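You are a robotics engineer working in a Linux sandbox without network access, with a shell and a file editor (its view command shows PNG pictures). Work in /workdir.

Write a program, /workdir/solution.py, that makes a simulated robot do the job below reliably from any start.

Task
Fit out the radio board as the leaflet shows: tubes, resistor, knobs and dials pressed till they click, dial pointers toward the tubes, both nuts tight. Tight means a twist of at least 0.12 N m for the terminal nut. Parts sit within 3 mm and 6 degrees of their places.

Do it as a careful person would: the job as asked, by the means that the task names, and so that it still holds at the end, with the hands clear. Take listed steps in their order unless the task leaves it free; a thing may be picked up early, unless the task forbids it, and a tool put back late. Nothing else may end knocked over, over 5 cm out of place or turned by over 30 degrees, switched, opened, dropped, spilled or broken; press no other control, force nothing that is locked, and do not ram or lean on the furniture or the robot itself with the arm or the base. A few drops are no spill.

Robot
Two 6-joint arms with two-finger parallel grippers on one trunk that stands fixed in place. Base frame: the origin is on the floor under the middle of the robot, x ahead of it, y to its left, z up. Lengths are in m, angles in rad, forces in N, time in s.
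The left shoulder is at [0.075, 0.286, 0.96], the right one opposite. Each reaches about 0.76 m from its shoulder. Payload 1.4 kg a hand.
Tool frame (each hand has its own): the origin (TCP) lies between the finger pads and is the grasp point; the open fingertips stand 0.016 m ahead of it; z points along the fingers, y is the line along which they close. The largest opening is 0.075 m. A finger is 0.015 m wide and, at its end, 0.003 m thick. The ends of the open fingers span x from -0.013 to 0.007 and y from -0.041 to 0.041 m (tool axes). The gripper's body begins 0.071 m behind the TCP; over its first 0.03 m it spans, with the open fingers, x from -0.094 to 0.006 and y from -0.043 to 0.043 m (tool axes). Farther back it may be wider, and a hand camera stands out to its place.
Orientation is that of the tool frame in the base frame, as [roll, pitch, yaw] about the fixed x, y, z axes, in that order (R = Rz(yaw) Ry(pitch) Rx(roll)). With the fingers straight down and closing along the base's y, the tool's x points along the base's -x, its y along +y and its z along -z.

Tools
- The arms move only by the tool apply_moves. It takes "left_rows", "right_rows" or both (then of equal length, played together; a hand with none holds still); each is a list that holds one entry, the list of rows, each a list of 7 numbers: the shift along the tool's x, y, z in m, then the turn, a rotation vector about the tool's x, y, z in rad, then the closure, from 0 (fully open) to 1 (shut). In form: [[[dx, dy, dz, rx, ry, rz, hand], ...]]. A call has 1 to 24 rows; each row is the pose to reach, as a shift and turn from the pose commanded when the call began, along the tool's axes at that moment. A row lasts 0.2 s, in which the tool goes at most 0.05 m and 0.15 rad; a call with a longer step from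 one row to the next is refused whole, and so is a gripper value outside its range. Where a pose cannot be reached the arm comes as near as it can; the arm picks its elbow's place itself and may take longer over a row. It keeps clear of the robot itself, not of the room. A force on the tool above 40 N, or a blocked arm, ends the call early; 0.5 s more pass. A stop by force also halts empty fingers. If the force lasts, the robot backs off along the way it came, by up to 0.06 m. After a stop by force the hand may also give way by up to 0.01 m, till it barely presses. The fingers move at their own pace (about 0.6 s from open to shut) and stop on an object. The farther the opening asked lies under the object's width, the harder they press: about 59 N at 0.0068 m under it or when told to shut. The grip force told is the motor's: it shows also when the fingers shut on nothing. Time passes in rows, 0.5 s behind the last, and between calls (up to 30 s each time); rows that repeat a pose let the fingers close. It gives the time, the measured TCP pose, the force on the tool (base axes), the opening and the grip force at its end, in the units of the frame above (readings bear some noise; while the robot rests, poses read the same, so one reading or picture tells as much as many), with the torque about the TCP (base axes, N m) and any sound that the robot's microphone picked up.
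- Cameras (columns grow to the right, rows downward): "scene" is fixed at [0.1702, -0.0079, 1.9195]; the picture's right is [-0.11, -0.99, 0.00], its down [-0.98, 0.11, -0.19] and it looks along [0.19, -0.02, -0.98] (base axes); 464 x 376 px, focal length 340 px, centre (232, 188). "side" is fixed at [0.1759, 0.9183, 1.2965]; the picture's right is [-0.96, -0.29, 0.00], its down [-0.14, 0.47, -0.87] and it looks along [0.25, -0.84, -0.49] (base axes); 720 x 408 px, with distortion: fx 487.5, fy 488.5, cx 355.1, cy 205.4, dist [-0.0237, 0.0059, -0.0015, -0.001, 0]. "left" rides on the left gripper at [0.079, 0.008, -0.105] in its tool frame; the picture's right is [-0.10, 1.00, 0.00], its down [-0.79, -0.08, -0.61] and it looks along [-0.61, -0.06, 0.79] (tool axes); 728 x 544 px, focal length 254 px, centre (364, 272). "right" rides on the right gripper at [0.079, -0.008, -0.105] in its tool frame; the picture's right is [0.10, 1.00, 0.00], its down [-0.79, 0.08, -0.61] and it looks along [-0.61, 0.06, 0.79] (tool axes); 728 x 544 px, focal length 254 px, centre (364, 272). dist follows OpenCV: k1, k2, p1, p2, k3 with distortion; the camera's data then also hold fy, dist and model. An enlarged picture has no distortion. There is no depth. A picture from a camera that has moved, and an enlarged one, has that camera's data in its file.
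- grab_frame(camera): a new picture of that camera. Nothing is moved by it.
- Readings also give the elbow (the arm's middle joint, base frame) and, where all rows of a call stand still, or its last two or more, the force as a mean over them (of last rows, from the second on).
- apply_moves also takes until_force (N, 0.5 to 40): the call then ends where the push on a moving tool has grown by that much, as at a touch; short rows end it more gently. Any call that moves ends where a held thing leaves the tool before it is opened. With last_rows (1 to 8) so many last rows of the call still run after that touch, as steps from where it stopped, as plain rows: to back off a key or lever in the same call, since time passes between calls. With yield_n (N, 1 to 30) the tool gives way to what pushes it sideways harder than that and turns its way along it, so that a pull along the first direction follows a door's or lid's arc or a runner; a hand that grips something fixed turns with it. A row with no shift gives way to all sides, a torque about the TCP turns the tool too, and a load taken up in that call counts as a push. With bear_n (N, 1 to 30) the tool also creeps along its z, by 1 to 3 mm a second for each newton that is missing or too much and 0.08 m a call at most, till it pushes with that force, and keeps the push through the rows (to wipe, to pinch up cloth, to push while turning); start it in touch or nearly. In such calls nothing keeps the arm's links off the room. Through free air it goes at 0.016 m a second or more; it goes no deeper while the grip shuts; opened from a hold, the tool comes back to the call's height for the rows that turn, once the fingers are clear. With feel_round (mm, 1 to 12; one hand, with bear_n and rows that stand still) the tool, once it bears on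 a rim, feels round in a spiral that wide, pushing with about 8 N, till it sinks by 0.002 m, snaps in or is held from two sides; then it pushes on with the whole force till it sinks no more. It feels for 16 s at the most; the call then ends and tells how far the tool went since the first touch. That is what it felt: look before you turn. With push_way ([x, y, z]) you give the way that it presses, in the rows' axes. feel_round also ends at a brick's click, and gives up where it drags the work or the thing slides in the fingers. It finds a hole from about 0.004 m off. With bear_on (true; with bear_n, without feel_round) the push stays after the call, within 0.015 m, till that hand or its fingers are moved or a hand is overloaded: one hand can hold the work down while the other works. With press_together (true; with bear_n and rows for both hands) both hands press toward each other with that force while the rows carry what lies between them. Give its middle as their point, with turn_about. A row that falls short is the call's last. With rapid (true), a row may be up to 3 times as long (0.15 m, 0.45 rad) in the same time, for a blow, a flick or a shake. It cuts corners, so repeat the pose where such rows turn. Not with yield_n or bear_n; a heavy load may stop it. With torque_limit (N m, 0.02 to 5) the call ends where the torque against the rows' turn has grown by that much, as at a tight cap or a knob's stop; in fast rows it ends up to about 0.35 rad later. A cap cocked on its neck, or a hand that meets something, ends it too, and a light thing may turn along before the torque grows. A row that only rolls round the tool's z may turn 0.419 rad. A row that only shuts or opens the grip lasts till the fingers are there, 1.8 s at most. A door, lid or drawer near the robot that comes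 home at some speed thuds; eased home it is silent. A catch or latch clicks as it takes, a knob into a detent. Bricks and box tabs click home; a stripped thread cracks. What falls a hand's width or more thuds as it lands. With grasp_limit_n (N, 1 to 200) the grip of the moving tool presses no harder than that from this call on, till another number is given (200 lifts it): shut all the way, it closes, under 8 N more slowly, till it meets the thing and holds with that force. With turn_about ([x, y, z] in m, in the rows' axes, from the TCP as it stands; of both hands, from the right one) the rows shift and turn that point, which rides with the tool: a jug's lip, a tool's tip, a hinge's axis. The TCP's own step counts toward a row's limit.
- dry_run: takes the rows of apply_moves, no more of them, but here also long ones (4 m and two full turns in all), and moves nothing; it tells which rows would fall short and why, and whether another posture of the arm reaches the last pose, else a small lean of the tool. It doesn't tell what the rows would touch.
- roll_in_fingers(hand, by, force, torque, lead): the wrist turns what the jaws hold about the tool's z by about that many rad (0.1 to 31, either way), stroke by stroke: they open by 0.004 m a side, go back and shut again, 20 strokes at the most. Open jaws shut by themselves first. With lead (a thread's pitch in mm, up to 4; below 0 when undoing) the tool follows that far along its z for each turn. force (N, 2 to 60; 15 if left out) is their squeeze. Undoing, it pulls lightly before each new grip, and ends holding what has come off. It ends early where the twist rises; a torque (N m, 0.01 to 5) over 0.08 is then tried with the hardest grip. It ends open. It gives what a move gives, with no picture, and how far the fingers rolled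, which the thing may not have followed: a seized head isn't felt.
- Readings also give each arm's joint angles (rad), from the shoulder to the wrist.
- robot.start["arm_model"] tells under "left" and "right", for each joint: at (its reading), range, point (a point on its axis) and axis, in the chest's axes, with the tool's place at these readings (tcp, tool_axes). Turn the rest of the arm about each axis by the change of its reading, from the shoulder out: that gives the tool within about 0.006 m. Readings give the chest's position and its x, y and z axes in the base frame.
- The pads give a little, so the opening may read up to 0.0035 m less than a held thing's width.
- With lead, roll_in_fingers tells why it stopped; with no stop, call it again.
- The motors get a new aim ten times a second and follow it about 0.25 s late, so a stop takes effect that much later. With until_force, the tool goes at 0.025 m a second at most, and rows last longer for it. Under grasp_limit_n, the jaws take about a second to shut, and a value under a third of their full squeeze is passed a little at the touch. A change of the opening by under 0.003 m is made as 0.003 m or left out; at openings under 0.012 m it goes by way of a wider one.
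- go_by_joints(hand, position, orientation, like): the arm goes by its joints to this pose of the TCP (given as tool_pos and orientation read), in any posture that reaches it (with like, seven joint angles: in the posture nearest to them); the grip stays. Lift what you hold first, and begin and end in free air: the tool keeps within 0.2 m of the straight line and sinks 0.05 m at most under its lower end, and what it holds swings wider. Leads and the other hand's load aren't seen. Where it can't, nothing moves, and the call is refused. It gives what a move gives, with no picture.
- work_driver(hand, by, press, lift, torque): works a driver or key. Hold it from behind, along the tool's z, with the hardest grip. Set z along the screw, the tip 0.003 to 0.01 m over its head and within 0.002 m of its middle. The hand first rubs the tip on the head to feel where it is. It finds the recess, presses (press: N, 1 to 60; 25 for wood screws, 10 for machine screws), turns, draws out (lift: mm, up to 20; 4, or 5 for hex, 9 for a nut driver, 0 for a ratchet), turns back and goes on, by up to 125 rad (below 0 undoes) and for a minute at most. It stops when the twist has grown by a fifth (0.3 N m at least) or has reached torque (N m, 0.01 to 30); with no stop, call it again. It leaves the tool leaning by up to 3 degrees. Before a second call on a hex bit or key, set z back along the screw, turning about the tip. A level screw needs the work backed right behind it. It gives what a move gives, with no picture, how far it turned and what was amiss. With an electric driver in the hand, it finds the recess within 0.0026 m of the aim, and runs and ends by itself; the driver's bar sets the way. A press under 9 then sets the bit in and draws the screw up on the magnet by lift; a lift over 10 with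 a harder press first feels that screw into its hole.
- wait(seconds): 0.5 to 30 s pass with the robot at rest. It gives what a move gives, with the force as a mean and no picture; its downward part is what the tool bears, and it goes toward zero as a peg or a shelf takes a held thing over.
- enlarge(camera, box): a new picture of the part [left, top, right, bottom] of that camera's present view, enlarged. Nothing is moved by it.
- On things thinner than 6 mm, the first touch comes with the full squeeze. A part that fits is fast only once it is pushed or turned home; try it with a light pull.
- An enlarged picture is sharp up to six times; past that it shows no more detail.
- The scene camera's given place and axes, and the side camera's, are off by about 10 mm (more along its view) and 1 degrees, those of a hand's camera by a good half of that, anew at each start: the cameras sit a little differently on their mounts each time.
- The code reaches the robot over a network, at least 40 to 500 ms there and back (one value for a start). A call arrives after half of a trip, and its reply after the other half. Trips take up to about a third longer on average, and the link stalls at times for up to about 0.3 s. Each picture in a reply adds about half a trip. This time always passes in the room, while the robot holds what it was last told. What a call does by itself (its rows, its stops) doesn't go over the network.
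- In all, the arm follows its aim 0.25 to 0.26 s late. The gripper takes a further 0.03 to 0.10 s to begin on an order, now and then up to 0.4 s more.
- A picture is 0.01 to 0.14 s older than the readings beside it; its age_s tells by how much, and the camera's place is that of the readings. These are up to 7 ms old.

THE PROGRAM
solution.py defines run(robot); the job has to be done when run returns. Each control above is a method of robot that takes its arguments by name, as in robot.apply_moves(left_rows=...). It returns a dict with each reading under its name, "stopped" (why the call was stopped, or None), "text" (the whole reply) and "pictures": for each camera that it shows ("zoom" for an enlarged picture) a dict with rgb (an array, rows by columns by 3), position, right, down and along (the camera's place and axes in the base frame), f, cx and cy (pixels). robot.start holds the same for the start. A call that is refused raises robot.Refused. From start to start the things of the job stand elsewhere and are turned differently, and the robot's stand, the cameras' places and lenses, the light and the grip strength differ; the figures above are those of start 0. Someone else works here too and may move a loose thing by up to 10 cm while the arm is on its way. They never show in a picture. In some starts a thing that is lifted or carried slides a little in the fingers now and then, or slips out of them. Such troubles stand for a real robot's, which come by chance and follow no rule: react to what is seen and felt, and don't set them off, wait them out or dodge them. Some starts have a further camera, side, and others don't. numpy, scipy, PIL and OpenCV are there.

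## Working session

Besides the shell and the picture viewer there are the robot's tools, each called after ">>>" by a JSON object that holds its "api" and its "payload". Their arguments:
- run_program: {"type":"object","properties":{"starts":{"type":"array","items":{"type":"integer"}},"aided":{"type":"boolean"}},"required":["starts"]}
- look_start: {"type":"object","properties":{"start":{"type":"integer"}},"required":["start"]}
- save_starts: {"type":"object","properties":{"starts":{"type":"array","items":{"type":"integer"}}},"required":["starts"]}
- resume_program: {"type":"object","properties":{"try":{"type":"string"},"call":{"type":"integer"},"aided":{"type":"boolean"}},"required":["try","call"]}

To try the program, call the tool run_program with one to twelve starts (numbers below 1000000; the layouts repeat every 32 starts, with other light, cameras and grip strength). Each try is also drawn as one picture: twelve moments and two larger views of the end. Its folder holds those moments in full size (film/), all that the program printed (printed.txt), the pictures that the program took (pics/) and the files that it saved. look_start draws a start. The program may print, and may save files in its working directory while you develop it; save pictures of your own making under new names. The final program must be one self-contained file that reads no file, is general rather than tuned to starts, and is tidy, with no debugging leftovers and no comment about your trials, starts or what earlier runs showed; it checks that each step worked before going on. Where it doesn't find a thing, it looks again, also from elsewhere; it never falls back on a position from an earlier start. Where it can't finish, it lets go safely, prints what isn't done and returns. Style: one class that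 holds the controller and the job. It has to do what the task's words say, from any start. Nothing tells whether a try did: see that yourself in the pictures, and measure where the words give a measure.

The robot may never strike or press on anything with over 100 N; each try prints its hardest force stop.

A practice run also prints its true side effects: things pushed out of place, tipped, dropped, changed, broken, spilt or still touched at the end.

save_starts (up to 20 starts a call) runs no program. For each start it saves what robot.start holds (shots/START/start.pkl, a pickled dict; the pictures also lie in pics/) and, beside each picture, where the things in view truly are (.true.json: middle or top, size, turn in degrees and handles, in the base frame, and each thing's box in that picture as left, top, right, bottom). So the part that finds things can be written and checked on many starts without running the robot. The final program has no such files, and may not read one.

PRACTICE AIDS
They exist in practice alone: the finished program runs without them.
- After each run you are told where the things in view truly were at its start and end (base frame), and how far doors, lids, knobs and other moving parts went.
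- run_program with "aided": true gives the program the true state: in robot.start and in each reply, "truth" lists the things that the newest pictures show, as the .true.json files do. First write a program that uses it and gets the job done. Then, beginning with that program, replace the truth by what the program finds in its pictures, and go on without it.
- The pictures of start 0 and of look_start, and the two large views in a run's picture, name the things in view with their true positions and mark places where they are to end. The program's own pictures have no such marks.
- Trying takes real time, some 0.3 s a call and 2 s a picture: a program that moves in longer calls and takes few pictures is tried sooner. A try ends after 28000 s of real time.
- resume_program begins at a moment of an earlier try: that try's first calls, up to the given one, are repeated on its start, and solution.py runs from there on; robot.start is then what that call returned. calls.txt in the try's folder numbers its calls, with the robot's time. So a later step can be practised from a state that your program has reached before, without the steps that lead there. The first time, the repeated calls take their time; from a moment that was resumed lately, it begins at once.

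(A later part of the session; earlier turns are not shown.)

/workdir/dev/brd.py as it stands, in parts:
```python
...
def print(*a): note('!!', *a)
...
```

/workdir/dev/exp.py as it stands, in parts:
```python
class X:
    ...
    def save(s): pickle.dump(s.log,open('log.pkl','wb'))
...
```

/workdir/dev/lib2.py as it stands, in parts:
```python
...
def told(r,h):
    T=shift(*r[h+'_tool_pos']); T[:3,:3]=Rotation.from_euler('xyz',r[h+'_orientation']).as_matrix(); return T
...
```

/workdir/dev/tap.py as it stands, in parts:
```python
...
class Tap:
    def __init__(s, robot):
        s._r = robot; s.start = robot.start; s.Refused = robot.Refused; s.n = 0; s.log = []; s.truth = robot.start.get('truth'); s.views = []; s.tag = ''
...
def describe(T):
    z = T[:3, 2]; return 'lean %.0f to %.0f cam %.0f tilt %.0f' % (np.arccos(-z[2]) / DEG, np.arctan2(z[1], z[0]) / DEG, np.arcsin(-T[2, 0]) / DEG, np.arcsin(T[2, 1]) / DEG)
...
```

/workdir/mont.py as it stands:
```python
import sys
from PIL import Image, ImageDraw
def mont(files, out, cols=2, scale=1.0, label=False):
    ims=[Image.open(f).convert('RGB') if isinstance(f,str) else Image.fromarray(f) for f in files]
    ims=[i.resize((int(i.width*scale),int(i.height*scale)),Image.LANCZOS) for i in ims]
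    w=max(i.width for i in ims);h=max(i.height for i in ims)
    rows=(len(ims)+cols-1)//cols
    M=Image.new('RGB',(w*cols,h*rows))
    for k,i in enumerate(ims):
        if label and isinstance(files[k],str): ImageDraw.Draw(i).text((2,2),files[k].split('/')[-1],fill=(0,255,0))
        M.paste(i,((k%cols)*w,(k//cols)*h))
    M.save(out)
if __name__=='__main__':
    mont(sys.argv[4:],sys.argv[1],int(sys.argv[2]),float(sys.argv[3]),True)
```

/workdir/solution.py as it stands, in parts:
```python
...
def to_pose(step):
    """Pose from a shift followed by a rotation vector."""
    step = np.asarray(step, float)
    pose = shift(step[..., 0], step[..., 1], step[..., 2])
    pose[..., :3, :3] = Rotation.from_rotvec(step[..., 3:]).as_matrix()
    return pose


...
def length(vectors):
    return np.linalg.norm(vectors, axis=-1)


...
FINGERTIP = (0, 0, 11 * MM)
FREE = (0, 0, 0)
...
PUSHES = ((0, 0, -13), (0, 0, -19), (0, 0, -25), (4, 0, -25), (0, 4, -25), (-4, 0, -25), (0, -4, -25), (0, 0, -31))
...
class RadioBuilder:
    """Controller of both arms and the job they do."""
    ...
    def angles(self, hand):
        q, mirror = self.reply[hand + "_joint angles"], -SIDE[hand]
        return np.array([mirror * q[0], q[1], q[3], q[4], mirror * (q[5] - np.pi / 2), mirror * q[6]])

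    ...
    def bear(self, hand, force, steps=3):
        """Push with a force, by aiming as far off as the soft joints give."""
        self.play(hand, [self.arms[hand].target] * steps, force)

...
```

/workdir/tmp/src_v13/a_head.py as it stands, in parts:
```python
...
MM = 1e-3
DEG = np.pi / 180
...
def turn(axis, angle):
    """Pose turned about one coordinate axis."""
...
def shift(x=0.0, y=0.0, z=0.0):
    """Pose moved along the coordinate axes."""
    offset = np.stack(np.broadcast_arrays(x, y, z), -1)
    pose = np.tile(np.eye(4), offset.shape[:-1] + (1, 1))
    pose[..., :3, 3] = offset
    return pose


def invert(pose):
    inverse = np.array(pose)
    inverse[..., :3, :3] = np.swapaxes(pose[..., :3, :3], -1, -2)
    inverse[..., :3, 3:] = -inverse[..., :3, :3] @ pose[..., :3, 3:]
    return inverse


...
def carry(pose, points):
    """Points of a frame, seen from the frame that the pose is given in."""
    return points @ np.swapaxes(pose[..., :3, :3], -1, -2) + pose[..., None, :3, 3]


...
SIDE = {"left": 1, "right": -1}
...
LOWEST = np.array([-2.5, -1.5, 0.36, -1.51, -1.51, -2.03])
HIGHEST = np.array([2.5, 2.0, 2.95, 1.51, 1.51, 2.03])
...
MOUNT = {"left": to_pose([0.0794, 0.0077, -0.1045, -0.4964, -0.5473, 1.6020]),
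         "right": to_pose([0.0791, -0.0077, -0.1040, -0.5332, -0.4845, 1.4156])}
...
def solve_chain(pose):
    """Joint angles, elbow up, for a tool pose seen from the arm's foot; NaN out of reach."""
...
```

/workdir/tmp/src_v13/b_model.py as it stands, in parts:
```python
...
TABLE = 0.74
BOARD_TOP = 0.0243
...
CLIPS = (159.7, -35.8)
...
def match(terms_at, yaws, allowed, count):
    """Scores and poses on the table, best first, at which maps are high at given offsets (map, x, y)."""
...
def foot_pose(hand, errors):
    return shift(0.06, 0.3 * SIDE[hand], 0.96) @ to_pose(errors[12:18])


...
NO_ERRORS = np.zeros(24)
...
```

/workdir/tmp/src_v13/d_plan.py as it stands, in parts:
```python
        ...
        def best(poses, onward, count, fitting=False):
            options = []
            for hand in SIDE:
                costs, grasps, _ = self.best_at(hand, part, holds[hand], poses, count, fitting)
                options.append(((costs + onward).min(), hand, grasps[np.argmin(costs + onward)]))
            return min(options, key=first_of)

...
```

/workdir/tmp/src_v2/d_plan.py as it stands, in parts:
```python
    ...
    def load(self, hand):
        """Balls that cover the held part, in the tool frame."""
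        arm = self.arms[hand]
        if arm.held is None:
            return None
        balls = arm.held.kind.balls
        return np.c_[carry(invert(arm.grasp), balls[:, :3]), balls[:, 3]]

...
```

View /workdir/tmp/m.png

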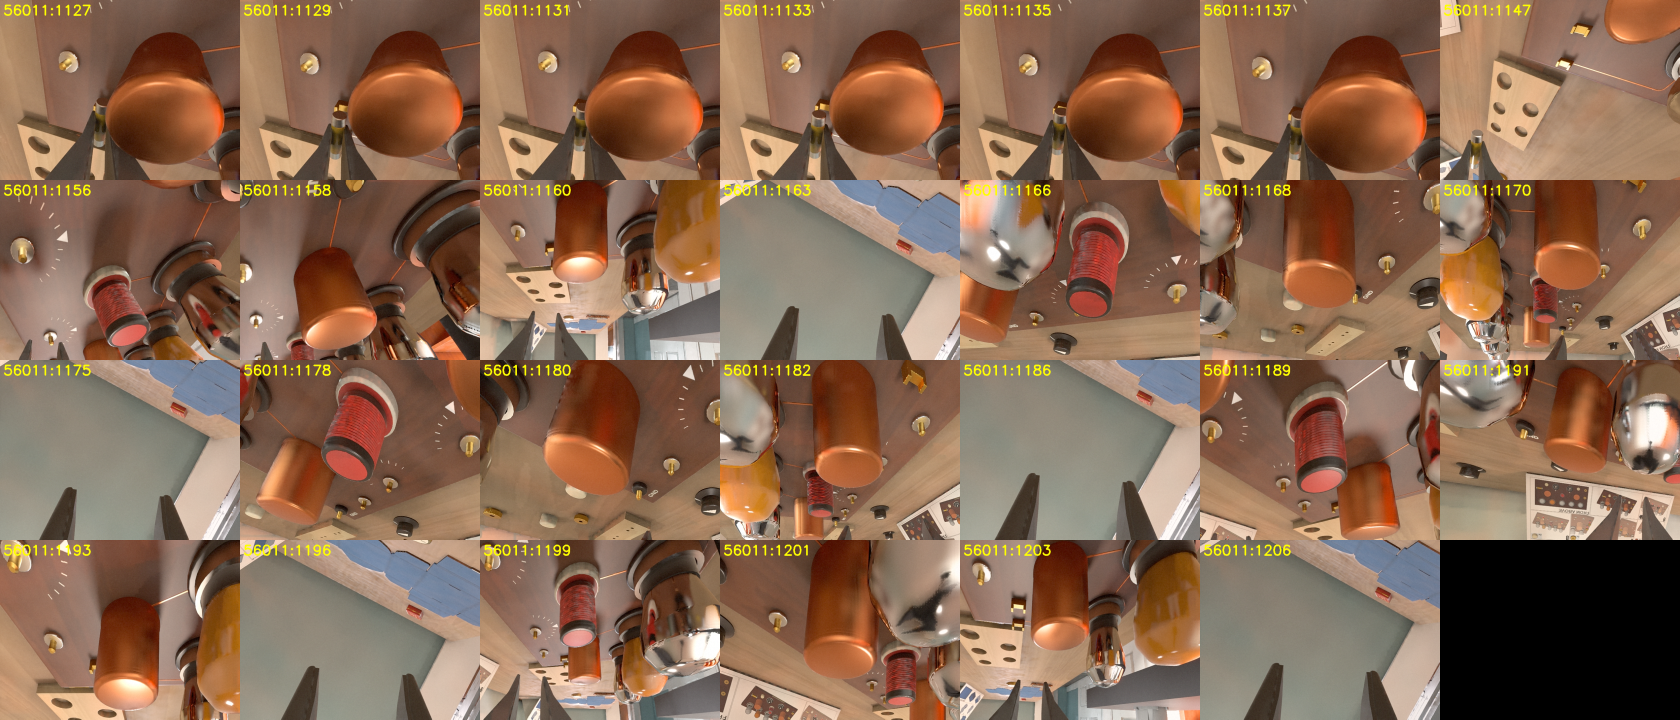

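```bash
cd /workdir && cat runs/042_start56011/pics/1147_zoom.json; echo; sed -n '1,6p;1020,1036p;1080,1102p' runs/042_start56011/calls.txt | tr '\n' ';'; echo; cat > tmp/t3.py <<'E'
exec(open('/workdir/dev/lib2.py').read())
import os
for n in (1073,1075,1077,1090,1092,1095,1127,1129,1131,1133,1135,1137,1147,1163):
    j=json.load(open(f'/workdir/runs/042_start56011/pics/{n}_zoom.json'))
    T=shift(*j['position']); T[:3,:3]=Rotation.from_matrix(np.array([j[k] for k in ('right','down','along')]).T).as_matrix()
    for h in SIDE:
        P=T@invert(MOUNT[h]); q=solve_chain(invert(foot_pose(h,NO_ERRORS))@P)
        print(n,h,P[:3,3]*1e3,describe(P),q,'slack',np.minimum(q-LOWEST,HIGHEST-q).min().round(2))
E
python tmp/t3.py
```

```text
{"position": [0.3592, 0.0778, 1.0032], "right": [-0.7492, 0.0498, -0.6604], "down": [-0.5765, 0.4417, 0.6874], "along": [0.326, 0.8958, -0.3022], "f": 426.6, "cx": 116.7, "cy": 456.8, "age_s": 0.089}
1 1.0 s go_by_joints;2 3.1 s apply_moves;3 4.1 s go_by_joints;4 6.2 s apply_moves;5 9.0 s apply_moves;6 9.3 s enlarge;1020 1961.4 s enlarge;1021 1963.3 s apply_moves;1022 1963.8 s enlarge;1023 1965.4 s apply_moves;1024 1966.9 s apply_moves;1025 1968.4 s apply_moves;1026 1970.0 s apply_moves;1027 1971.4 s apply_moves;1028 1973.4 s apply_moves;1029 1974.4 s go_by_joints;1030 1976.9 s apply_moves;1031 1978.0 s go_by_joints;1032 1980.4 s apply_moves;1033 1981.5 s go_by_joints;1034 1983.0 s apply_moves;1035 1983.3 s enlarge;1036 1985.3 s apply_moves;1080 2061.0 s enlarge;1081 2062.7 s apply_moves;1082 2063.1 s enlarge;1083 2064.8 s apply_moves;1084 2066.3 s apply_moves;1085 2067.8 s apply_moves;1086 2069.2 s apply_moves;1087 2070.7 s apply_moves;1088 2072.2 s apply_moves;1089 2073.7 s apply_moves;1090 2075.2 s apply_moves;1091 2077.8 s apply_moves;1092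 2078.1 s enlarge;1093 2079.5 s apply_moves;1094 2080.8 s apply_moves;1095 2082.8 s apply_moves;1096 2087.8 s apply_moves;1097 2089.0 s go_by_joints;1098 2090.6 s apply_moves;1099 2092.5 s apply_moves;1100 2096.3 s apply_moves;1101 2096.7 s enlarge;1102 2098.7 s apply_moves;
1073 left [388.94 158.52 811.1 ] lean 25 to 23 cam 4 tilt -25 [-0.46  0.25  2.36  0.23 -0.33 -2.23] slack -0.2
1073 right [388.85 158.12 811.51] lean 25 to 22 cam 8 tilt -24 [ 1.07  1.18  0.71  0.9   0.27 -0.6 ] slack 0.35
1075 left [390.04 158.38 811.59] lean 25 to 23 cam 4 tilt -25 [-0.46  0.25  2.36  0.24 -0.33 -2.21] slack -0.18
1075 right [389.95 157.98 812.  ] lean 25 to 23 cam 9 tilt -23 [ 1.07  1.19  0.71  0.9   0.27 -0.58] slack 0.35
1077 left [390.17 158.94 807.34] lean 25 to 23 cam 4 tilt -25 [-0.46  0.26  2.36  0.21 -0.33 -2.21] slack -0.18
1077 right [390.07 158.54 807.74] lean 25 to 23 cam 9 tilt -24 [ 1.07  1.19  0.71  0.88  0.27 -0.58] slack 0.35
1090 left [390.81 162.25 805.6 ] lean 29 to 18 cam 1 tilt -29 [-0.46  0.24  2.45  0.08 -0.34 -2.23] slack -0.2
1090 right [390.7  161.85 806.01] lean 29 to 18 cam 7 tilt -28 [ 1.09  1.19  0.74  0.84  0.34 -0.61] slack 0.38
1092 left [390.64 160.43 812.51] lean 28 to 18 cam 1 tilt -28 [-0.46  0.22  2.43  0.12 -0.34 -2.23] slack -0.2
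1092 right [390.52 160.04 812.92] lean 28 to 18 cam 6 tilt -27 [ 1.09  1.18  0.73  0.86  0.34 -0.61] slack 0.37
1095 left [ 558.09 -351.65  788.68] lean 10 to -19 cam 10 tilt -3 [-0.9    nan   nan   nan -0.09 -0.85] slack nan
1095 right [ 557.68 -351.62  789.09] lean 10 to -19 cam 10 tilt -1 [-0.1   1.1   0.9   0.97  0.04  0.13] slack 0.54
1127 left [388.62 153.45 814.07] lean 23 to 23 cam 4 tilt -22 [-0.46  0.26  2.31  0.31 -0.3  -2.22] slack -0.19
1127 right [388.54 153.06 814.49] lean 23 to 23 cam 8 tilt -21 [ 1.06  1.2   0.65  0.97  0.24 -0.59] slack 0.29
1129 left [389.1  159.09 823.6 ] lean 23 to 26 cam 5 tilt -23 [-0.45  0.23  2.3   0.36 -0.32 -2.2 ] slack -0.17
1129 right [389.02 158.68 824.01] lean 23 to 26 cam 9 tilt -21 [ 1.06  1.21  0.6   0.99  0.23 -0.58] slack 0.24
1131 left [387.65 156.7  816.09] lean 23 to 25 cam 5 tilt -22 [-0.46  0.25  2.31  0.33 -0.3  -2.22] slack -0.19
1131 right [387.58 156.3  816.5 ] lean 23 to 25 cam 9 tilt -21 [ 1.06  1.21  0.62  0.98  0.23 -0.58] slack 0.26
1133 left [389.53 159.23 824.79] lean 23 to 25 cam 5 tilt -23 [-0.45  0.22  2.3   0.35 -0.31 -2.2 ] slack -0.17
1133 right [389.45 158.82 825.2 ] lean 23 to 25 cam 9 tilt -21 [ 1.06  1.22  0.59  1.    0.23 -0.58] slack 0.23
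1135 left [388.96 158.16 818.29] lean 23 to 25 cam 5 tilt -22 [-0.45  0.24  2.3   0.34 -0.3  -2.21] slack -0.18
1135 right [388.89 157.75 818.7 ] lean 23 to 25 cam 9 tilt -21 [ 1.06  1.23  0.58  1.    0.23 -0.58] slack 0.22
1137 left [388.65 157.91 814.04] lean 23 to 25 cam 5 tilt -22 [-0.45  0.25  2.31  0.32 -0.3  -2.21] slack -0.18
1137 right [388.57 157.51 814.45] lean 23 to 25 cam 9 tilt -21 [ 1.06  1.23  0.6   0.98  0.23 -0.58] slack 0.24
1147 left [402.49 195.19 962.82] lean 49 to 36 cam 17 tilt -44 [-0.55 -0.1   2.19  0.63 -0.76 -2.17] slack -0.14
1147 right [402.32 194.68 963.04] lean 49 to 36 cam 25 tilt -38 [ 1.1   0.81  0.99  0.55  0.35 -0.64] slack 0.63
1163 left [404.28 154.22 976.71] lean 68 to 72 cam 42 tilt -40 [-0.79  0.72  1.27  2.02 -0.97  3.  ] slack -0.97
1163 right [404.35 153.64 976.66] lean 68 to 72 cam 52 tilt -30 [ 0.86  0.43  1.78 -0.23 -0.37 -0.72] slack 1.14
```

```bash
cd /workdir && cat > tmp/t4.py <<'E'
import glob,re,pickle,collections,os
rows=[]
for f in sorted(glob.glob('/workdir/runs/0[34]*/notes.txt')):
    L=open(f).read().split('\n'); run=f.split('/')[-2]; on=False; cur=None
    for l in L:
        if ' == ' in l: on='resistor' in l
        if not on: continue
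        if ' grasp ' in l: hand=l.split()[2]
        if ' insert ' in l: cur=[run,l.split()[0],hand,l.split('insert')[1],[],None,'']; rows.append(cur)
        if cur and ' probe ' in l: cur[5]=l.split('probe')[1].split(']')[0]+']'
        if cur and ' press ' in l: cur[4].append('S' if 'snap' in l else 'x' if 'stop' in l else '.')
        if cur and ' pull ' in l: cur[6]+=l.split('pull')[1]
for r in rows: print(r[0][1:],r[1],r[2][0],r[3],r[5],''.join(r[4]),r[6])
E
python tmp/t4.py | tail -75; cat > tmp/t5.py <<'E'
exec(open('/workdir/dev/lib2.py').read())
import re,collections
C=collections.Counter(); ex={}
for f in sorted(glob.glob('/workdir/runs/0[34]*/log.pkl'))[-40:]:
    try: D=pickle.load(open(f,'rb'))
    except Exception as e: continue
    for e in D['log']:
        if e['name']!='apply_moves': continue
        r=e['reply']
        for line in r['text'].split('\n'):
            if re.match(r'^(time_s|left_|right_|chest)',line): continue
            k=(re.sub(r'-?[\d.]+','#',line)[:200],bool(r['stopped'])); C[k]+=1; ex[k]=(f.split('/')[-2],e['n'])
for k,c in C.most_common(30): print(c,k,ex[k])
E
python tmp/t5.py
```

```text
31_start64 618 r  lean 28 to 7 cam 3 tilt -28  [-0.6 0.1 3.2] S 
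31_start70 521 l  lean 27 to -55 cam 20 tilt 17  [-0.2 1.2 3.7] ..x.xx.x  -0.16 False
31_start70 623 l  lean 23 to -28 cam 10 tilt 21  [-0.2 0.8 4.6] S 
31_start71 561 r  lean 7 to 164 cam -2 tilt -6  [0.1 -0.0 4.2] ...S 
31_start72 605 r  lean 39 to -14 cam -7 tilt -38  [0.3 0.6 3.3] ........  -3.19 False
31_start72 664 r  lean 31 to -9 cam -4 tilt -30  [-0.2 -0.6 2.9] S 
31_start77 976 r  lean 3 to -81 cam 3 tilt 0  [-0.0 -0.9 2.8] S 
31_start82 729 r  lean 27 to 37 cam 15 tilt -22  [0.3 -1.0 3.0] S 
33_start100 717 r  lean 33 to -2 cam -6 tilt -32  [-0.5 0.1 3.8] S 
33_start101 519 r  lean 4 to 88 cam 4 tilt -1  [0.3 0.5 5.6] ........  5.72 False
33_start101 575 r  lean 4 to 47 cam 2 tilt -3  [0.2 -0.0 4.1] S 
33_start103 533 r  lean 30 to -7 cam -3 tilt -30  [-0.3 0.2 3.7] ..S 
33_start104 569 r  lean 14 to 126 cam -11 tilt -8  [-0.3 -0.4 4.1] S 
33_start107 1028 r  lean 16 to 45 cam 11 tilt -12  [1.9 5.4 3.7]  
33_start107 1090 r  lean 19 to 73 cam 18 tilt -6  [-0.2 0.4 4.6] S 
33_start109 602 r  lean 5 to 94 cam -5 tilt -0  [0.1 -1.2 1.9] S 
33_start111 547 r  lean 28 to -59 cam 23 tilt 15  [0.5 0.3 2.8] S 
33_start112 556 r  lean 19 to -17 cam -5 tilt -19  [0.4 -0.1 2.3] S 
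33_start113 543 r  lean 27 to 16 cam 6 tilt -26  [-0.0 0.3 3.1] S 
33_start97 612 r  lean 28 to 10 cam 5 tilt -27  [-0.2 -1.3 2.6] S 
33_start98 720 r  lean 7 to 100 cam -6 tilt -1  [-0.6 -0.0 3.7] S 
33_start99 668 r  lean 14 to -154 cam 6 tilt -13  [-0.2 0.9 4.4] S 
34_start128 675 r  lean 3 to -113 cam 3 tilt -1  [0.5 0.6 3.2] S 
34_start131 990 r  lean 16 to -141 cam 10 tilt -13  [-0.5 -0.0 3.6] ........  3.22 False
34_start131 1040 r  lean 33 to -14 cam -6 tilt -32  [-0.3 -0.2 3.8] S 
34_start134 679 r  lean 16 to 150 cam -7 tilt -14  [-0.2 0.3 3.7] S 
34_start137 789 r  lean 2 to 169 cam -0 tilt -2  [-1.4 0.0 4.7] S 
34_start139 1084 r  lean 18 to 7 cam 2 tilt -18  [0.0 1.4 7.8]  
34_start140 766 r  lean 32 to -7 cam -3 tilt -32  [-0.2 -0.1 4.4] S 
34_start142 997 r  lean 8 to 135 cam -6 tilt -5  [-1.0 0.3 4.9] ........  4.73 False
34_start142 1056 r  lean 33 to -3 cam -2 tilt -32  [-0.5 -0.6 4.0] .....xxx  -0.89 False
34_start142 1132 r  lean 8 to 125 cam -6 tilt -4  [-0.4 -0.4 4.1] S 
34_start144 760 r  lean 19 to 15 cam 5 tilt -18  [0.5 0.1 3.3] S 
39_start52 740 r  lean 19 to 157 cam -7 tilt -18  [0.5 -0.1 3.5] S 
39_start55 729 r  lean 21 to 32 cam 17 tilt 13  [0.9 0.9 2.7] .....xxx  -2.09 False
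39_start55 806 r  lean 27 to 62 cam 10 tilt 25  [0.0 0.5 2.5] S 
39_start56 535 r  lean 29 to -10 cam -5 tilt -29  [1.3 -0.8 2.7] S 
39_start57 543 r  lean 11 to 96 cam -11 tilt -1  [-0.2 0.3 3.9] S 
39_start58 595 r  lean 8 to -159 cam 3 tilt -7  [-0.8 -0.9 2.9] S 
40_start182 714 l  lean 11 to -34 cam -6 tilt -9  [0.7 0.7 2.3] S 
40_start188 623 r  lean 11 to 138 cam -7 tilt -9  [0.1 1.0 3.8] .S 
40_start189 1285 r  lean 27 to 8 cam 4 tilt -27  [-0.3 -0.3 4.5] .S 
40_start190 539 r  lean 15 to 161 cam -5 tilt -15  [-0.9 0.8 4.6] S 
40_start191 654 r  lean 4 to 87 cam -4 tilt 1  [-0.2 1.0 3.9] S 
41_start219 661 r  lean 41 to 79 cam 41 tilt -2  [0.1 -0.4 3.8] ........  -2.93 False
41_start219 714 r  lean 8 to 161 cam -2 tilt -8  [-0.6 0.1 4.4] S 
41_start222 550 r  lean 29 to -3 cam -1 tilt -29  [-1.3 0.6 2.5] .S 
17120 ('stops so far: #', False) ('041_start222', 1010)
13077 ("left joints allow a turn about the tool's z of: [#, #]", False) ('041_start222', 843)
9710 ("right joints allow a turn about the tool's z of: [#, #]", False) ('041_start222', 1010)
175 ('stops so far: #', True) ('041_start222', 876)
158 ('heard: snap', False) ('041_start222', 1000)
152 ("left joints allow a turn about the tool's z of: [#, #]", True) ('041_start222', 336)
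145 ('stopped in row # (left hand): the arm was blocked; the commanded pose is now the measured one', True) ('041_start222', 336)
96 ('heard: snap', True) ('041_start222', 876)
30 ("right joints allow a turn about the tool's z of: [#, #]", True) ('041_start222', 876)
26 ('stopped in row # (right hand): the arm was blocked; the commanded pose is now the measured one', True) ('041_start222', 876)
7 ('stopped in row # (left hand): the held thing left the tool; the commanded pose is now the measured one', True) ('041_start222', 116)
3 ('stops so far: #, the hardest at # N', False) ('034_start147', 538)
2 ("right hand out of reach, approached as far as the arm can: row # (row #: the arm would meet the robot's body; short by # m and # rad)", False) ('034_start142', 738)
2 ('stopped in row # (right hand): the held thing left the tool; the commanded pose is now the measured one', True) ('039_start52', 907)
1 ('stopped in row # (right hand): the arm was blocked (hand on something outside); the commanded pose is now the measured one', True) ('034_start142', 1070)
1 ("left hand out of reach, approached as far as the arm can: row # (row #: the arm can't take that pose from this posture; short by # m and # rad)", False) ('034_start144', 502)
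1 ('stops so far: #, the hardest at # N', True) ('034_start147', 534)
1 ('stopped in row # (right hand): the force on the tool passed its limit at # N (the readings are from after the stop); the commanded pose is now the measured one', True) ('034_start147', 534)
1 ('heard: pop', False) ('041_start222', 565)
```

```bash
cd /workdir && cat > dev/endv.py <<'E'
# endv.py BATCH : last close view of the resistor and of both nuts, for each try
import sys,glob,os,re,json,numpy as np,cv2
from PIL import Image
exec(open('/workdir/dev/lib2.py').read())
def board_of(run): return BOARDS[run]
BOARDS={}
for a in sys.argv[2:]:
    s,x,y,t=a.split(','); BOARDS[f'{sys.argv[1]}_start{s}']=shift(float(x),float(y),TABLE+BOARD_TOP)@turn(Z,float(t)*DEG)
ims=[]
for run,B in BOARDS.items():
    fs=sorted(glob.glob(f'/workdir/runs/{run}/pics/*_zoom.json'),key=lambda f:-int(os.path.basename(f).split('_')[0]))[:75]
    for spot in ((*CLIPS,12),(-168,-35,12)):
        P=carry(B,np.array([spot])*MM)[0]; best=None
        for k,f in enumerate(fs):
            j=json.load(open(f)); d=P-j['position']; z=d@j['along']
            if z<.05: continue
            u,v=j['cx']+j['f']*(d@j['right'])/z,j['cy']+j['f']*(d@j['down'])/z
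            w,h=Image.open(f[:-4]+'png').size
            m=min(u,v,w-u,h-v)/j['f']*z
            sc=min(m,.045)*100+(-d[2]/np.linalg.norm(d))*2-z*4
            if m>0 and (best is None or sc>best[0]): best=sc,f,u,v,j['f']/z
        if best is None: ims.append(np.zeros((300,300,3),np.uint8)); continue
        _,f,u,v,s=best; im=np.array(Image.open(f[:-4]+'png').convert('RGB')); r=.065*s
        im=cv2.warpAffine(im,np.float32([[150/r,0,150-u*150/r],[0,150/r,150-v*150/r]]),(300,300),flags=cv2.INTER_AREA)
        im=np.uint8(255*(im/255.)**.7); cv2.putText(im,run[9:]+':'+os.path.basename(f).split('_')[0],(4,18),0,.6,(255,255,0),2); ims.append(im)
while len(ims)%6: ims.append(0*ims[0])
Image.fromarray(np.vstack([np.hstack(ims[k:k+6]) for k in range(0,len(ims),6)])).save('/workdir/tmp/m.png')
E
python dev/endv.py 042 13521,.384,.05,-90 23246,.527,.069,-88 26966,.538,-.055,86 27174,.395,-.006,-91 28931,.387,.015,-90 40023,.424,-.035,-3 66863,.384,-.15,-90 75225,.488,-.038,-90 83628,.485,-.05,-90
```

```text
(no output)
```

View /workdir/tmp/m.png

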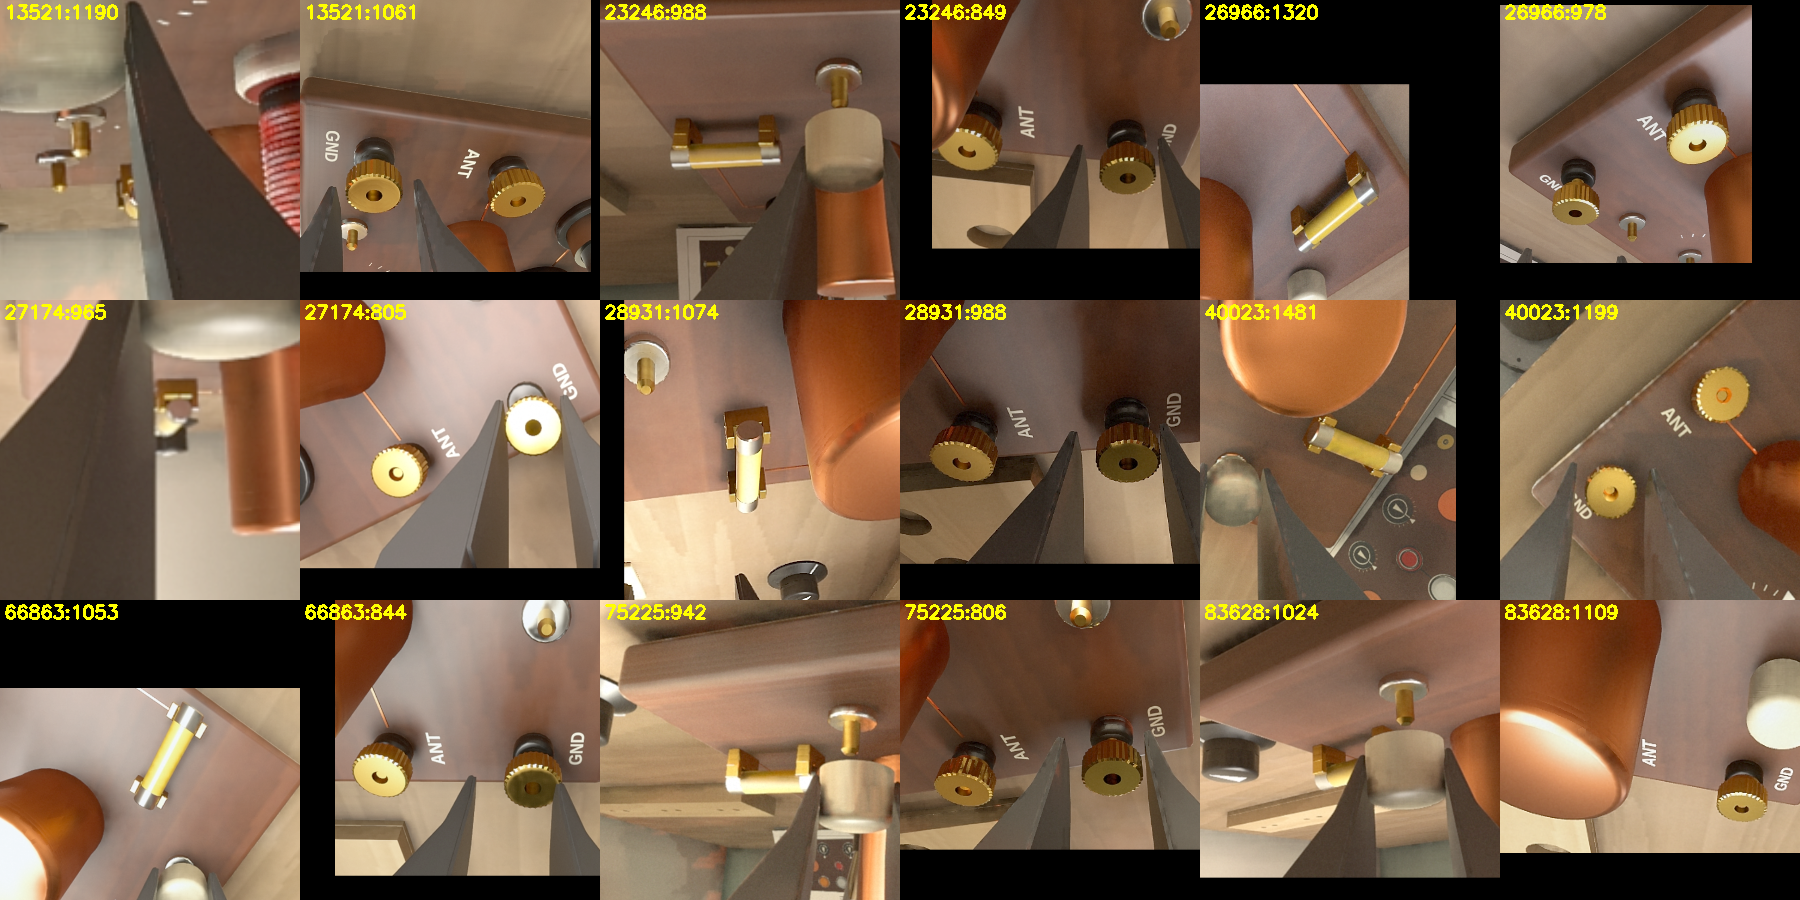

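```bash
cd /workdir && cat src/[a-y]_*.py dev/tap.py > solution.py && cat >> solution.py <<'E'
def run(robot):
    b = RadioBuilder.__new__(RadioBuilder); b.__init__(robot); h = 'right'; arm = b.arms[h]
    arm.width = 0.0; arm.held = b.parts[10]; arm.grasp = invert(shift(*FINGERTIP) @ shift(z=-0.022))
    def show(t):
        r = b.reply
        print(t, np.round(r['time_s'], 1), b.angles(h), 'aim', arm.aim, np.array(r[h + '_wrist_force']), r[h + '_width'], r.get('heard'), '|', r.get('stopped'), [l for l in r.get('text', '').split('\n') if not l.startswith(('time_s', 'left', 'right_', 'chest', 'stops', 'right joints'))])
    show('start'); print(robot.start[h + '_joint angles'])
    for f in PUSHES + (FREE,):
        try: b.bear(h, f)
        except Failed as e: print('failed', e)
        show(str(f)); print('    ', b.reply[h + '_joint angles'])
E
python -m py_compile solution.py
```

```text
(no output)
```

>>> {"api": "resume_program", "payload": {"try": "042_start56011", "call": 1082}}

```text
start 56011: the program ran to its end; ended at 2079 s after 11 calls; force stops 0; side effects: radio leak is still touched; picture: runs/043_start56011/film.png
truly, at the start (base frame, m): radio board middle [0.376, -0.024, 0.762], turned 91.0 degrees; green coil middle [0.437, -0.522, 0.768], turned 148.0 degrees; red coil middle [0.525, -0.256, 0.755], turned 2.0 degrees; blue coil middle [0.607, -0.49, 0.768], turned 59.0 degrees; copper shield can middle [0.418, 0.464, 0.773], turned 145.0 degrees; copper shield can middle [0.342, 0.242, 0.773], turned 53.0 degrees; silvered amplifier tube middle [0.539, 0.055, 0.758], turned -140.0 degrees; silvered amplifier tube middle [0.371, 0.392, 0.758], turned -62.0 degrees; silvered amplifier tube middle [0.234,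 0.404, 0.758], turned 177.0 degrees; amber detector tube middle [0.664, 0.31, 0.758], turned 145.0 degrees; silvered amplifier tube middle [0.553, 0.188, 0.758], turned 24.0 degrees; tuning dial middle [0.548, -0.162, 0.752], turned 135.0 degrees; tuning dial middle [0.706, -0.365, 0.752], turned 17.0 degrees; rheostat knob middle [0.394, -0.275, 0.75], turned -153.0 degrees; rheostat knob middle [0.385, -0.422, 0.75], turned 177.0 degrees; terminal nut middle [0.428, -0.37, 0.746], turned 162.0 degrees
truly, at the end (base frame, m): radio board middle [0.375, -0.024, 0.762], turned 91.0 degrees; green coil middle [0.377, -0.129, 0.794], turned -89.0 degrees; red coil middle [0.375, -0.023, 0.794], turned -89.0 degrees; blue coil middle [0.374, 0.082, 0.794], turned 92.0 degrees; copper shield can middle [0.372, 0.082, 0.797], turned 146.0 degrees; copper shield can middle [0.377, -0.128, 0.797], turned 9.0 degrees; silvered amplifier tube middle [0.311, -0.025, 0.815], turned 117.0 degrees; silvered amplifier tube middle [0.313, -0.095, 0.815], turned 26.0 degrees; silvered amplifier tube middle [0.314, -0.165, 0.815], turned 104.0 degrees; amber detector tube middle [0.31, 0.045, 0.815], turned 95.0 degrees; silvered amplifier tube middle [0.309, 0.115, 0.815], turned 74.0 degrees; tuning dial middle [0.548, -0.162, 0.752], turned 135.0 degrees; tuning dial middle [0.706, -0.365, 0.752], turned 17.0 degrees; rheostat knob middle [0.394, -0.275, 0.75], turned -153.0 degrees; rheostat knob middle [0.385, -0.422, 0.75], turned 177.0 degrees; terminal nut middle [0.427, -0.37, 0.746], turned 162.0 degrees
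start 2063.1 [ 1.06  1.21  0.63  0.97  0.23 -0.58] aim None [1.9 3.1 0.7] 0.0086 None | None ['2.12 times; it has an f, cx and cy of its own']
[1.056, 1.213, 0.0, 0.628, 0.972, 1.799, -0.583]
(0, 0, -13) 2065.7 [ 1.06  1.24  0.62  0.99  0.2  -0.58] aim [ 1.06  1.3   0.68  1.03  0.15 -0.56] [-4.3 -7.9 10.9] 0.0086 None | None []
     [1.058, 1.237, 0.0, 0.62, 0.993, 1.768, -0.579]
(0, 0, -19) 2067.2 [ 1.06  1.24  0.63  0.99  0.19 -0.58] aim [ 1.06  1.34  0.7   1.05  0.11 -0.55] [-2.6 -5.3 16.6] 0.0086 None | None []
     [1.056, 1.237, 0.0, 0.627, 0.988, 1.763, -0.576]
(0, 0, -25) 2068.6 [ 1.06  1.25  0.62  1.    0.19 -0.57] aim [ 1.06  1.38  0.72  1.08  0.08 -0.54] [ 2.9  6.1 22.2] 0.0086 None | None []
     [1.059, 1.248, 0.0, 0.616, 0.997, 1.756, -0.574]
(4, 0, -25) 2070.1 [ 1.05  1.24  0.64  0.98  0.19 -0.57] aim [ 1.03  1.38  0.71  1.03  0.13 -0.56] [ 0.7  7.5 21.7] 0.0086 None | None []
     [1.054, 1.237, 0.0, 0.639, 0.979, 1.763, -0.574]
(0, 4, -25) 2071.6 [ 1.06  1.24  0.62  0.98  0.19 -0.57] aim [ 1.07  1.38  0.71  1.    0.04 -0.54] [ 1.6  0.1 22.1] 0.0086 None | None []
     [1.063, 1.241, 0.0, 0.625, 0.977, 1.759, -0.571]
(-4, 0, -25) 2072.9 [ 1.07  1.23  0.66  0.97  0.18 -0.57] aim [ 1.08  1.39  0.73  1.13  0.02 -0.53] [ 0.8 -3.3 20.6] 0.0086 None | None []
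     [1.066, 1.229, 0.0, 0.656, 0.969, 1.749, -0.571]
(0, -4, -25) 2074.4 [ 1.06  1.24  0.65  0.98  0.18 -0.57] aim [ 1.04  1.39  0.73  1.16  0.12 -0.54] [ 0.3  7.3 21.3] 0.0086 None | None []
     [1.058, 1.236, 0.0, 0.646, 0.983, 1.752, -0.574]
failed stopped in row 3 (right hand): the arm was blocked; the commanded pose is now the measured one
(0, 0, -31) 2076.3 [ 1.06  1.22  0.64  0.97  0.22 -0.58] aim None [-1.  -4.2  0.8] 0.0086 None | stopped in row 3 (right hand): the arm was blocked; the commanded pose is now the measured one ['stopped in row 3 (right hand): the arm was blocked; the commanded pose is now the measured one']
     [1.061, 1.222, 0.0, 0.644, 0.972, 1.794, -0.578]
(0, 0, 0) 2078.8 [ 1.06  1.22  0.64  0.97  0.23 -0.58] aim [ 1.06  1.22  0.64  0.97  0.22 -0.58] [2.3 3.5 0.9] 0.0086 None | None []
     [1.061, 1.222, 0.0, 0.641, 0.974, 1.801, -0.576]
```

```bash
cd /workdir && cp tmp/final_v1.py solution.py && cat > tmp/t6.py <<'E'
exec(open('/workdir/dev/lib2.py').read())
import re,collections
dev=[]; C=collections.Counter()
for f in sorted(glob.glob('/workdir/runs/0[34]*/log.pkl'))[-42:]:
    try: D=pickle.load(open(f,'rb'))
    except Exception: continue
    run=f.split('/')[-2]; notes=open(f[:-7]+'notes.txt').read().split('\n')
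    pushing={int(l.split()[0]) for l in notes if re.match(r'\d+ +(press|slid)',l)}
    k=0
    for l in notes:
        if ' insert ' in l: k=0
        if re.match(r'\d+ +press',l):
            k+=1
            if 'snap' in l: C[k]+=1
    if D['log'][0]['n']!=1: continue
    cmd={}
    for e in D['log']:
        r,kw=e['reply'],e['kw']
        if e['name']=='go_by_joints':
            T=shift(*kw['position']); T[:3,:3]=Rotation.from_euler('xyz',kw['orientation']).as_matrix(); cmd[kw['hand']]=T
        if e['name']=='apply_moves':
            h='left' if 'left_rows' in kw else 'right'
            cmd[h]=cmd[h]@to_pose(np.array(kw[h+'_rows'][0])[-1,:6])
            if r['stopped'] or 'out of reach' in r['text']: cmd[h]=told(r,h); continue
            if e['n'] not in pushing: dev.append((length((cmd[h]-told(r,h))[:3,3])*1e3,length(np.array(r[h+'_wrist_force'])),run,e['n'],len(kw[h+'_rows'][0]),[l for l in notes if l.startswith(str(e['n']+1)+' ')][-1:]))
d=np.array([x[0] for x in dev]); print(len(d),np.percentile(d,[50,90,99,99.9]),'clicks by push',sorted(C.items()))
for x in sorted(dev,reverse=True)[:400]:
    if not (x[5] and 'probe' in x[5][0]) and x[0]>36: print('%.0f mm %.0f N'%x[:2],*x[2:])
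E
OMP_NUM_THREADS=1 python tmp/t6.py | cut -c1-150 | head -70
```

```text
23897 [ 2.92  7.37 34.9  54.52] clicks by push [(1, 44), (2, 214), (3, 15)]
91 mm 13 N 038_start23 88 5 ['89 slid (-16.40 1.80 -0.80) [2.1 -0.4 -4.1 -0.1 0.8 0.2] 36.70']
81 mm 13 N 038_start23 76 5 ['77 !! board: stopped in row 15 (left hand): the held thing left the tool; the commanded pose is now the measured one']
81 mm 13 N 039_start55 78 24 ['79 !! board: stopped in row 15 (left hand): the arm was blocked; the commanded pose is now the measured one']
71 mm 12 N 039_start55 94 24 ['95 !! board: stopped in row 16 (left hand): the arm was blocked; the commanded pose is now the measured one']
66 mm 10 N 034_start138 408 8 []
66 mm 11 N 039_start55 108 24 ['109 !! board: stopped in row 18 (left hand): the arm was blocked; the commanded pose is now the measured one']
62 mm 13 N 040_start181 175 24 ['176 slid (18.60 -5.80 -0.90) [-2.0 1.5 1.4 0.1 -0.5 -0.5] 36.00']
61 mm 9 N 034_start138 455 1 []
60 mm 6 N 040_start181 1601 4 ['1602 !! amber tube: the board does not show where it was']
59 mm 12 N 041_start213 394 24 ['395 slid (14.10 -0.80 0.20) [-1.5 1.6 2.8 -0.1 -1.0 -0.3] 36.30']
54 mm 9 N 039_start57 272 2 ['273  press (0 0 -13) None (-4.00 5.40 2.00) stop']
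51 mm 7 N 034_start138 412 7 ['413  align [-11.0 15.9 7.6] [-2.7 -1.6 -0.1]']
51 mm 12 N 037_start21 183 24 ['184 slid (18.10 8.10 -3.50) [-16.8 -14.1 10.8 2.2 -4.3 2.3] 36.40']
50 mm 5 N 034_start140 313 2 ['314  press (0 0 -13) snap (-0.70 0.80 -0.10) stop']
49 mm 8 N 033_start98 371 2 ['372  press (0 0 -13) None (-1.30 2.70 2.20) stop']
49 mm 9 N 034_start138 424 4 []
49 mm 9 N 034_start138 430 4 []
49 mm 9 N 034_start138 436 3 []
49 mm 7 N 034_start138 414 7 ['415  align [0.8 -1.1 -1.6] [0.1 0.1 -0.1]']
48 mm 8 N 040_start182 117 2 ['118  press (0 0 -13) None (-1.30 4.20 0.50) stop']
48 mm 5 N 034_start128 246 2 ['247  press (0 0 -13) snap (0.70 -0.70 -0.90) stop']
48 mm 6 N 034_start138 256 2 ['257  press (0 0 -13) None (-2.70 4.30 1.50) stop']
47 mm 6 N 033_start97 308 2 ['309  press (0 0 -13) None (0.00 -1.00 0.00) stop']
47 mm 7 N 034_start138 416 7 ['417  align [1.3 -2.0 -1.3] [0.5 0.4 -0.2]']
47 mm 5 N 034_start137 276 2 ['277  press (0 0 -13) None (-1.10 0.00 0.40) stop']
46 mm 5 N 034_start140 153 2 ['154  press (0 0 -13) None (-1.90 -0.90 -0.30) stop']
46 mm 4 N 040_start182 150 2 ['151  press (0 0 -13) None (-0.20 0.80 1.20) stop']
46 mm 9 N 034_start138 406 7 ['407  align [-2.6 4.8 7.9] [-1.2 -0.9 0.0]']
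46 mm 9 N 040_start189 330 2 ['331  press (0 0 -13) None (0.70 -0.10 0.70) stop']
46 mm 10 N 034_start138 411 2 []
46 mm 7 N 034_start138 418 7 ['419  align [1.1 -1.6 -1.4] [-0.1 0.4 0.0]']
46 mm 6 N 041_start219 292 2 ['293  press (0 0 -13) None (-2.90 3.30 1.70) stop']
46 mm 10 N 034_start147 429 7 ['430 examine left (0.25) 1.00 [-0.6 -1.6 0.0] 1.00']
45 mm 7 N 034_start138 440 7 ['441  align [0.3 1.6 -3.7] [-0.1 -0.3 0.1]']
45 mm 8 N 034_start138 428 7 ['429  align [-0.3 0.8 -1.7] [-0.3 0.0 0.0]']
45 mm 5 N 034_start138 434 7 ['435  align [0.3 0.7 -2.1] [0.2 -0.2 0.1]']
45 mm 5 N 039_start56 281 2 ['282  press (0 0 -13) None (-1.20 1.60 1.60) stop']
45 mm 5 N 041_start213 477 2 ['478  press (0 0 -13) None (-0.40 1.50 -0.30) stop']
44 mm 7 N 034_start138 420 7 ['421  align [1.7 -2.5 -1.0] [0.3 0.7 0.0]']
44 mm 7 N 034_start138 422 7 ['423  align [1.4 -2.1 -1.3] [0.7 -0.1 -0.1]']
44 mm 9 N 034_start147 234 2 ['235  press (0 0 -13) None (1.10 -1.10 0.10) stop']
44 mm 9 N 034_start142 412 2 ['413  press (0 0 -13) None (0.60 -0.50 -0.30) stop']
43 mm 6 N 034_start140 1035 8 []
43 mm 5 N 039_start52 118 2 ['119  press (0 0 -13) snap (2.20 4.20 -2.40) stop']
43 mm 6 N 034_start142 1319 1 []
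43 mm 6 N 041_start219 1143 10 []
42 mm 7 N 034_start139 224 2 ['225  press (0 0 -13) None (0.00 1.00 0.50) stop']
42 mm 8 N 034_start138 404 7 ['405  align [-2.6 5.2 7.8] [-1.4 -0.6 0.0]']
42 mm 5 N 034_start138 442 7 ['443  align [1.3 -0.0 -1.6] [0.4 0.5 -0.0]']
42 mm 7 N 040_start181 1267 2 ['1268  press (0 0 -13) None (-0.20 -0.50 0.10) stop']
42 mm 5 N 034_start146 248 2 ['249  press (0 0 -13) None (-1.20 0.40 0.30) stop']
42 mm 6 N 034_start134 281 2 ['282  press (0 0 -13) None (0.00 0.10 0.40) stop']
41 mm 6 N 034_start140 589 1 []
41 mm 8 N 041_start219 232 2 ['233  press (0 0 -13) None (-0.90 0.80 0.80) stop']
41 mm 4 N 040_start190 874 2 ['875  press (0 0 -13) snap (0.00 -0.90 1.30) stop']
41 mm 6 N 034_start142 289 2 ['290  press (0 0 -13) None (-0.80 0.30 -0.80) stop']
41 mm 6 N 041_start219 333 2 ['334  press (0 0 -13) None (0.20 0.60 -0.10) stop']
41 mm 4 N 034_start138 325 2 ['326  press (0 0 -13) None (-1.90 2.00 -1.40) stop']
40 mm 5 N 040_start187 233 2 ['234  press (0 0 -13) None (0.70 -0.10 -0.20) stop']
40 mm 7 N 034_start138 444 7 ['445  align [1.7 -0.6 -1.3] [0.4 0.3 -0.4]']
40 mm 5 N 039_start58 772 1 []
40 mm 5 N 040_start182 256 2 ['257  press (0 0 -13) None (0.10 0.10 -1.00) stop']
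40 mm 5 N 039_start63 375 2 ['376  press (0 0 -13) None (-0.60 0.60 -0.70) stop']
40 mm 10 N 039_start58 894 2 ['895  press (0 0 -13) None (-0.60 0.80 -0.70) stop']
40 mm 4 N 040_start188 305 2 ['306  press (0 0 -13) None (-0.60 0.60 -0.80) stop']
40 mm 11 N 034_start142 869 8 []
40 mm 4 N 041_start222 874 2 ['875  press (0 0 -13) None (1.60 2.20 11.90) None']
40 mm 5 N 034_start138 216 2 ['217  press (0 0 -13) None (-1.10 1.50 0.50) stop']
40 mm 5 N 034_start140 249 2 ['250  press (0 0 -13) None (0.10 0.20 -1.00) stop']
```

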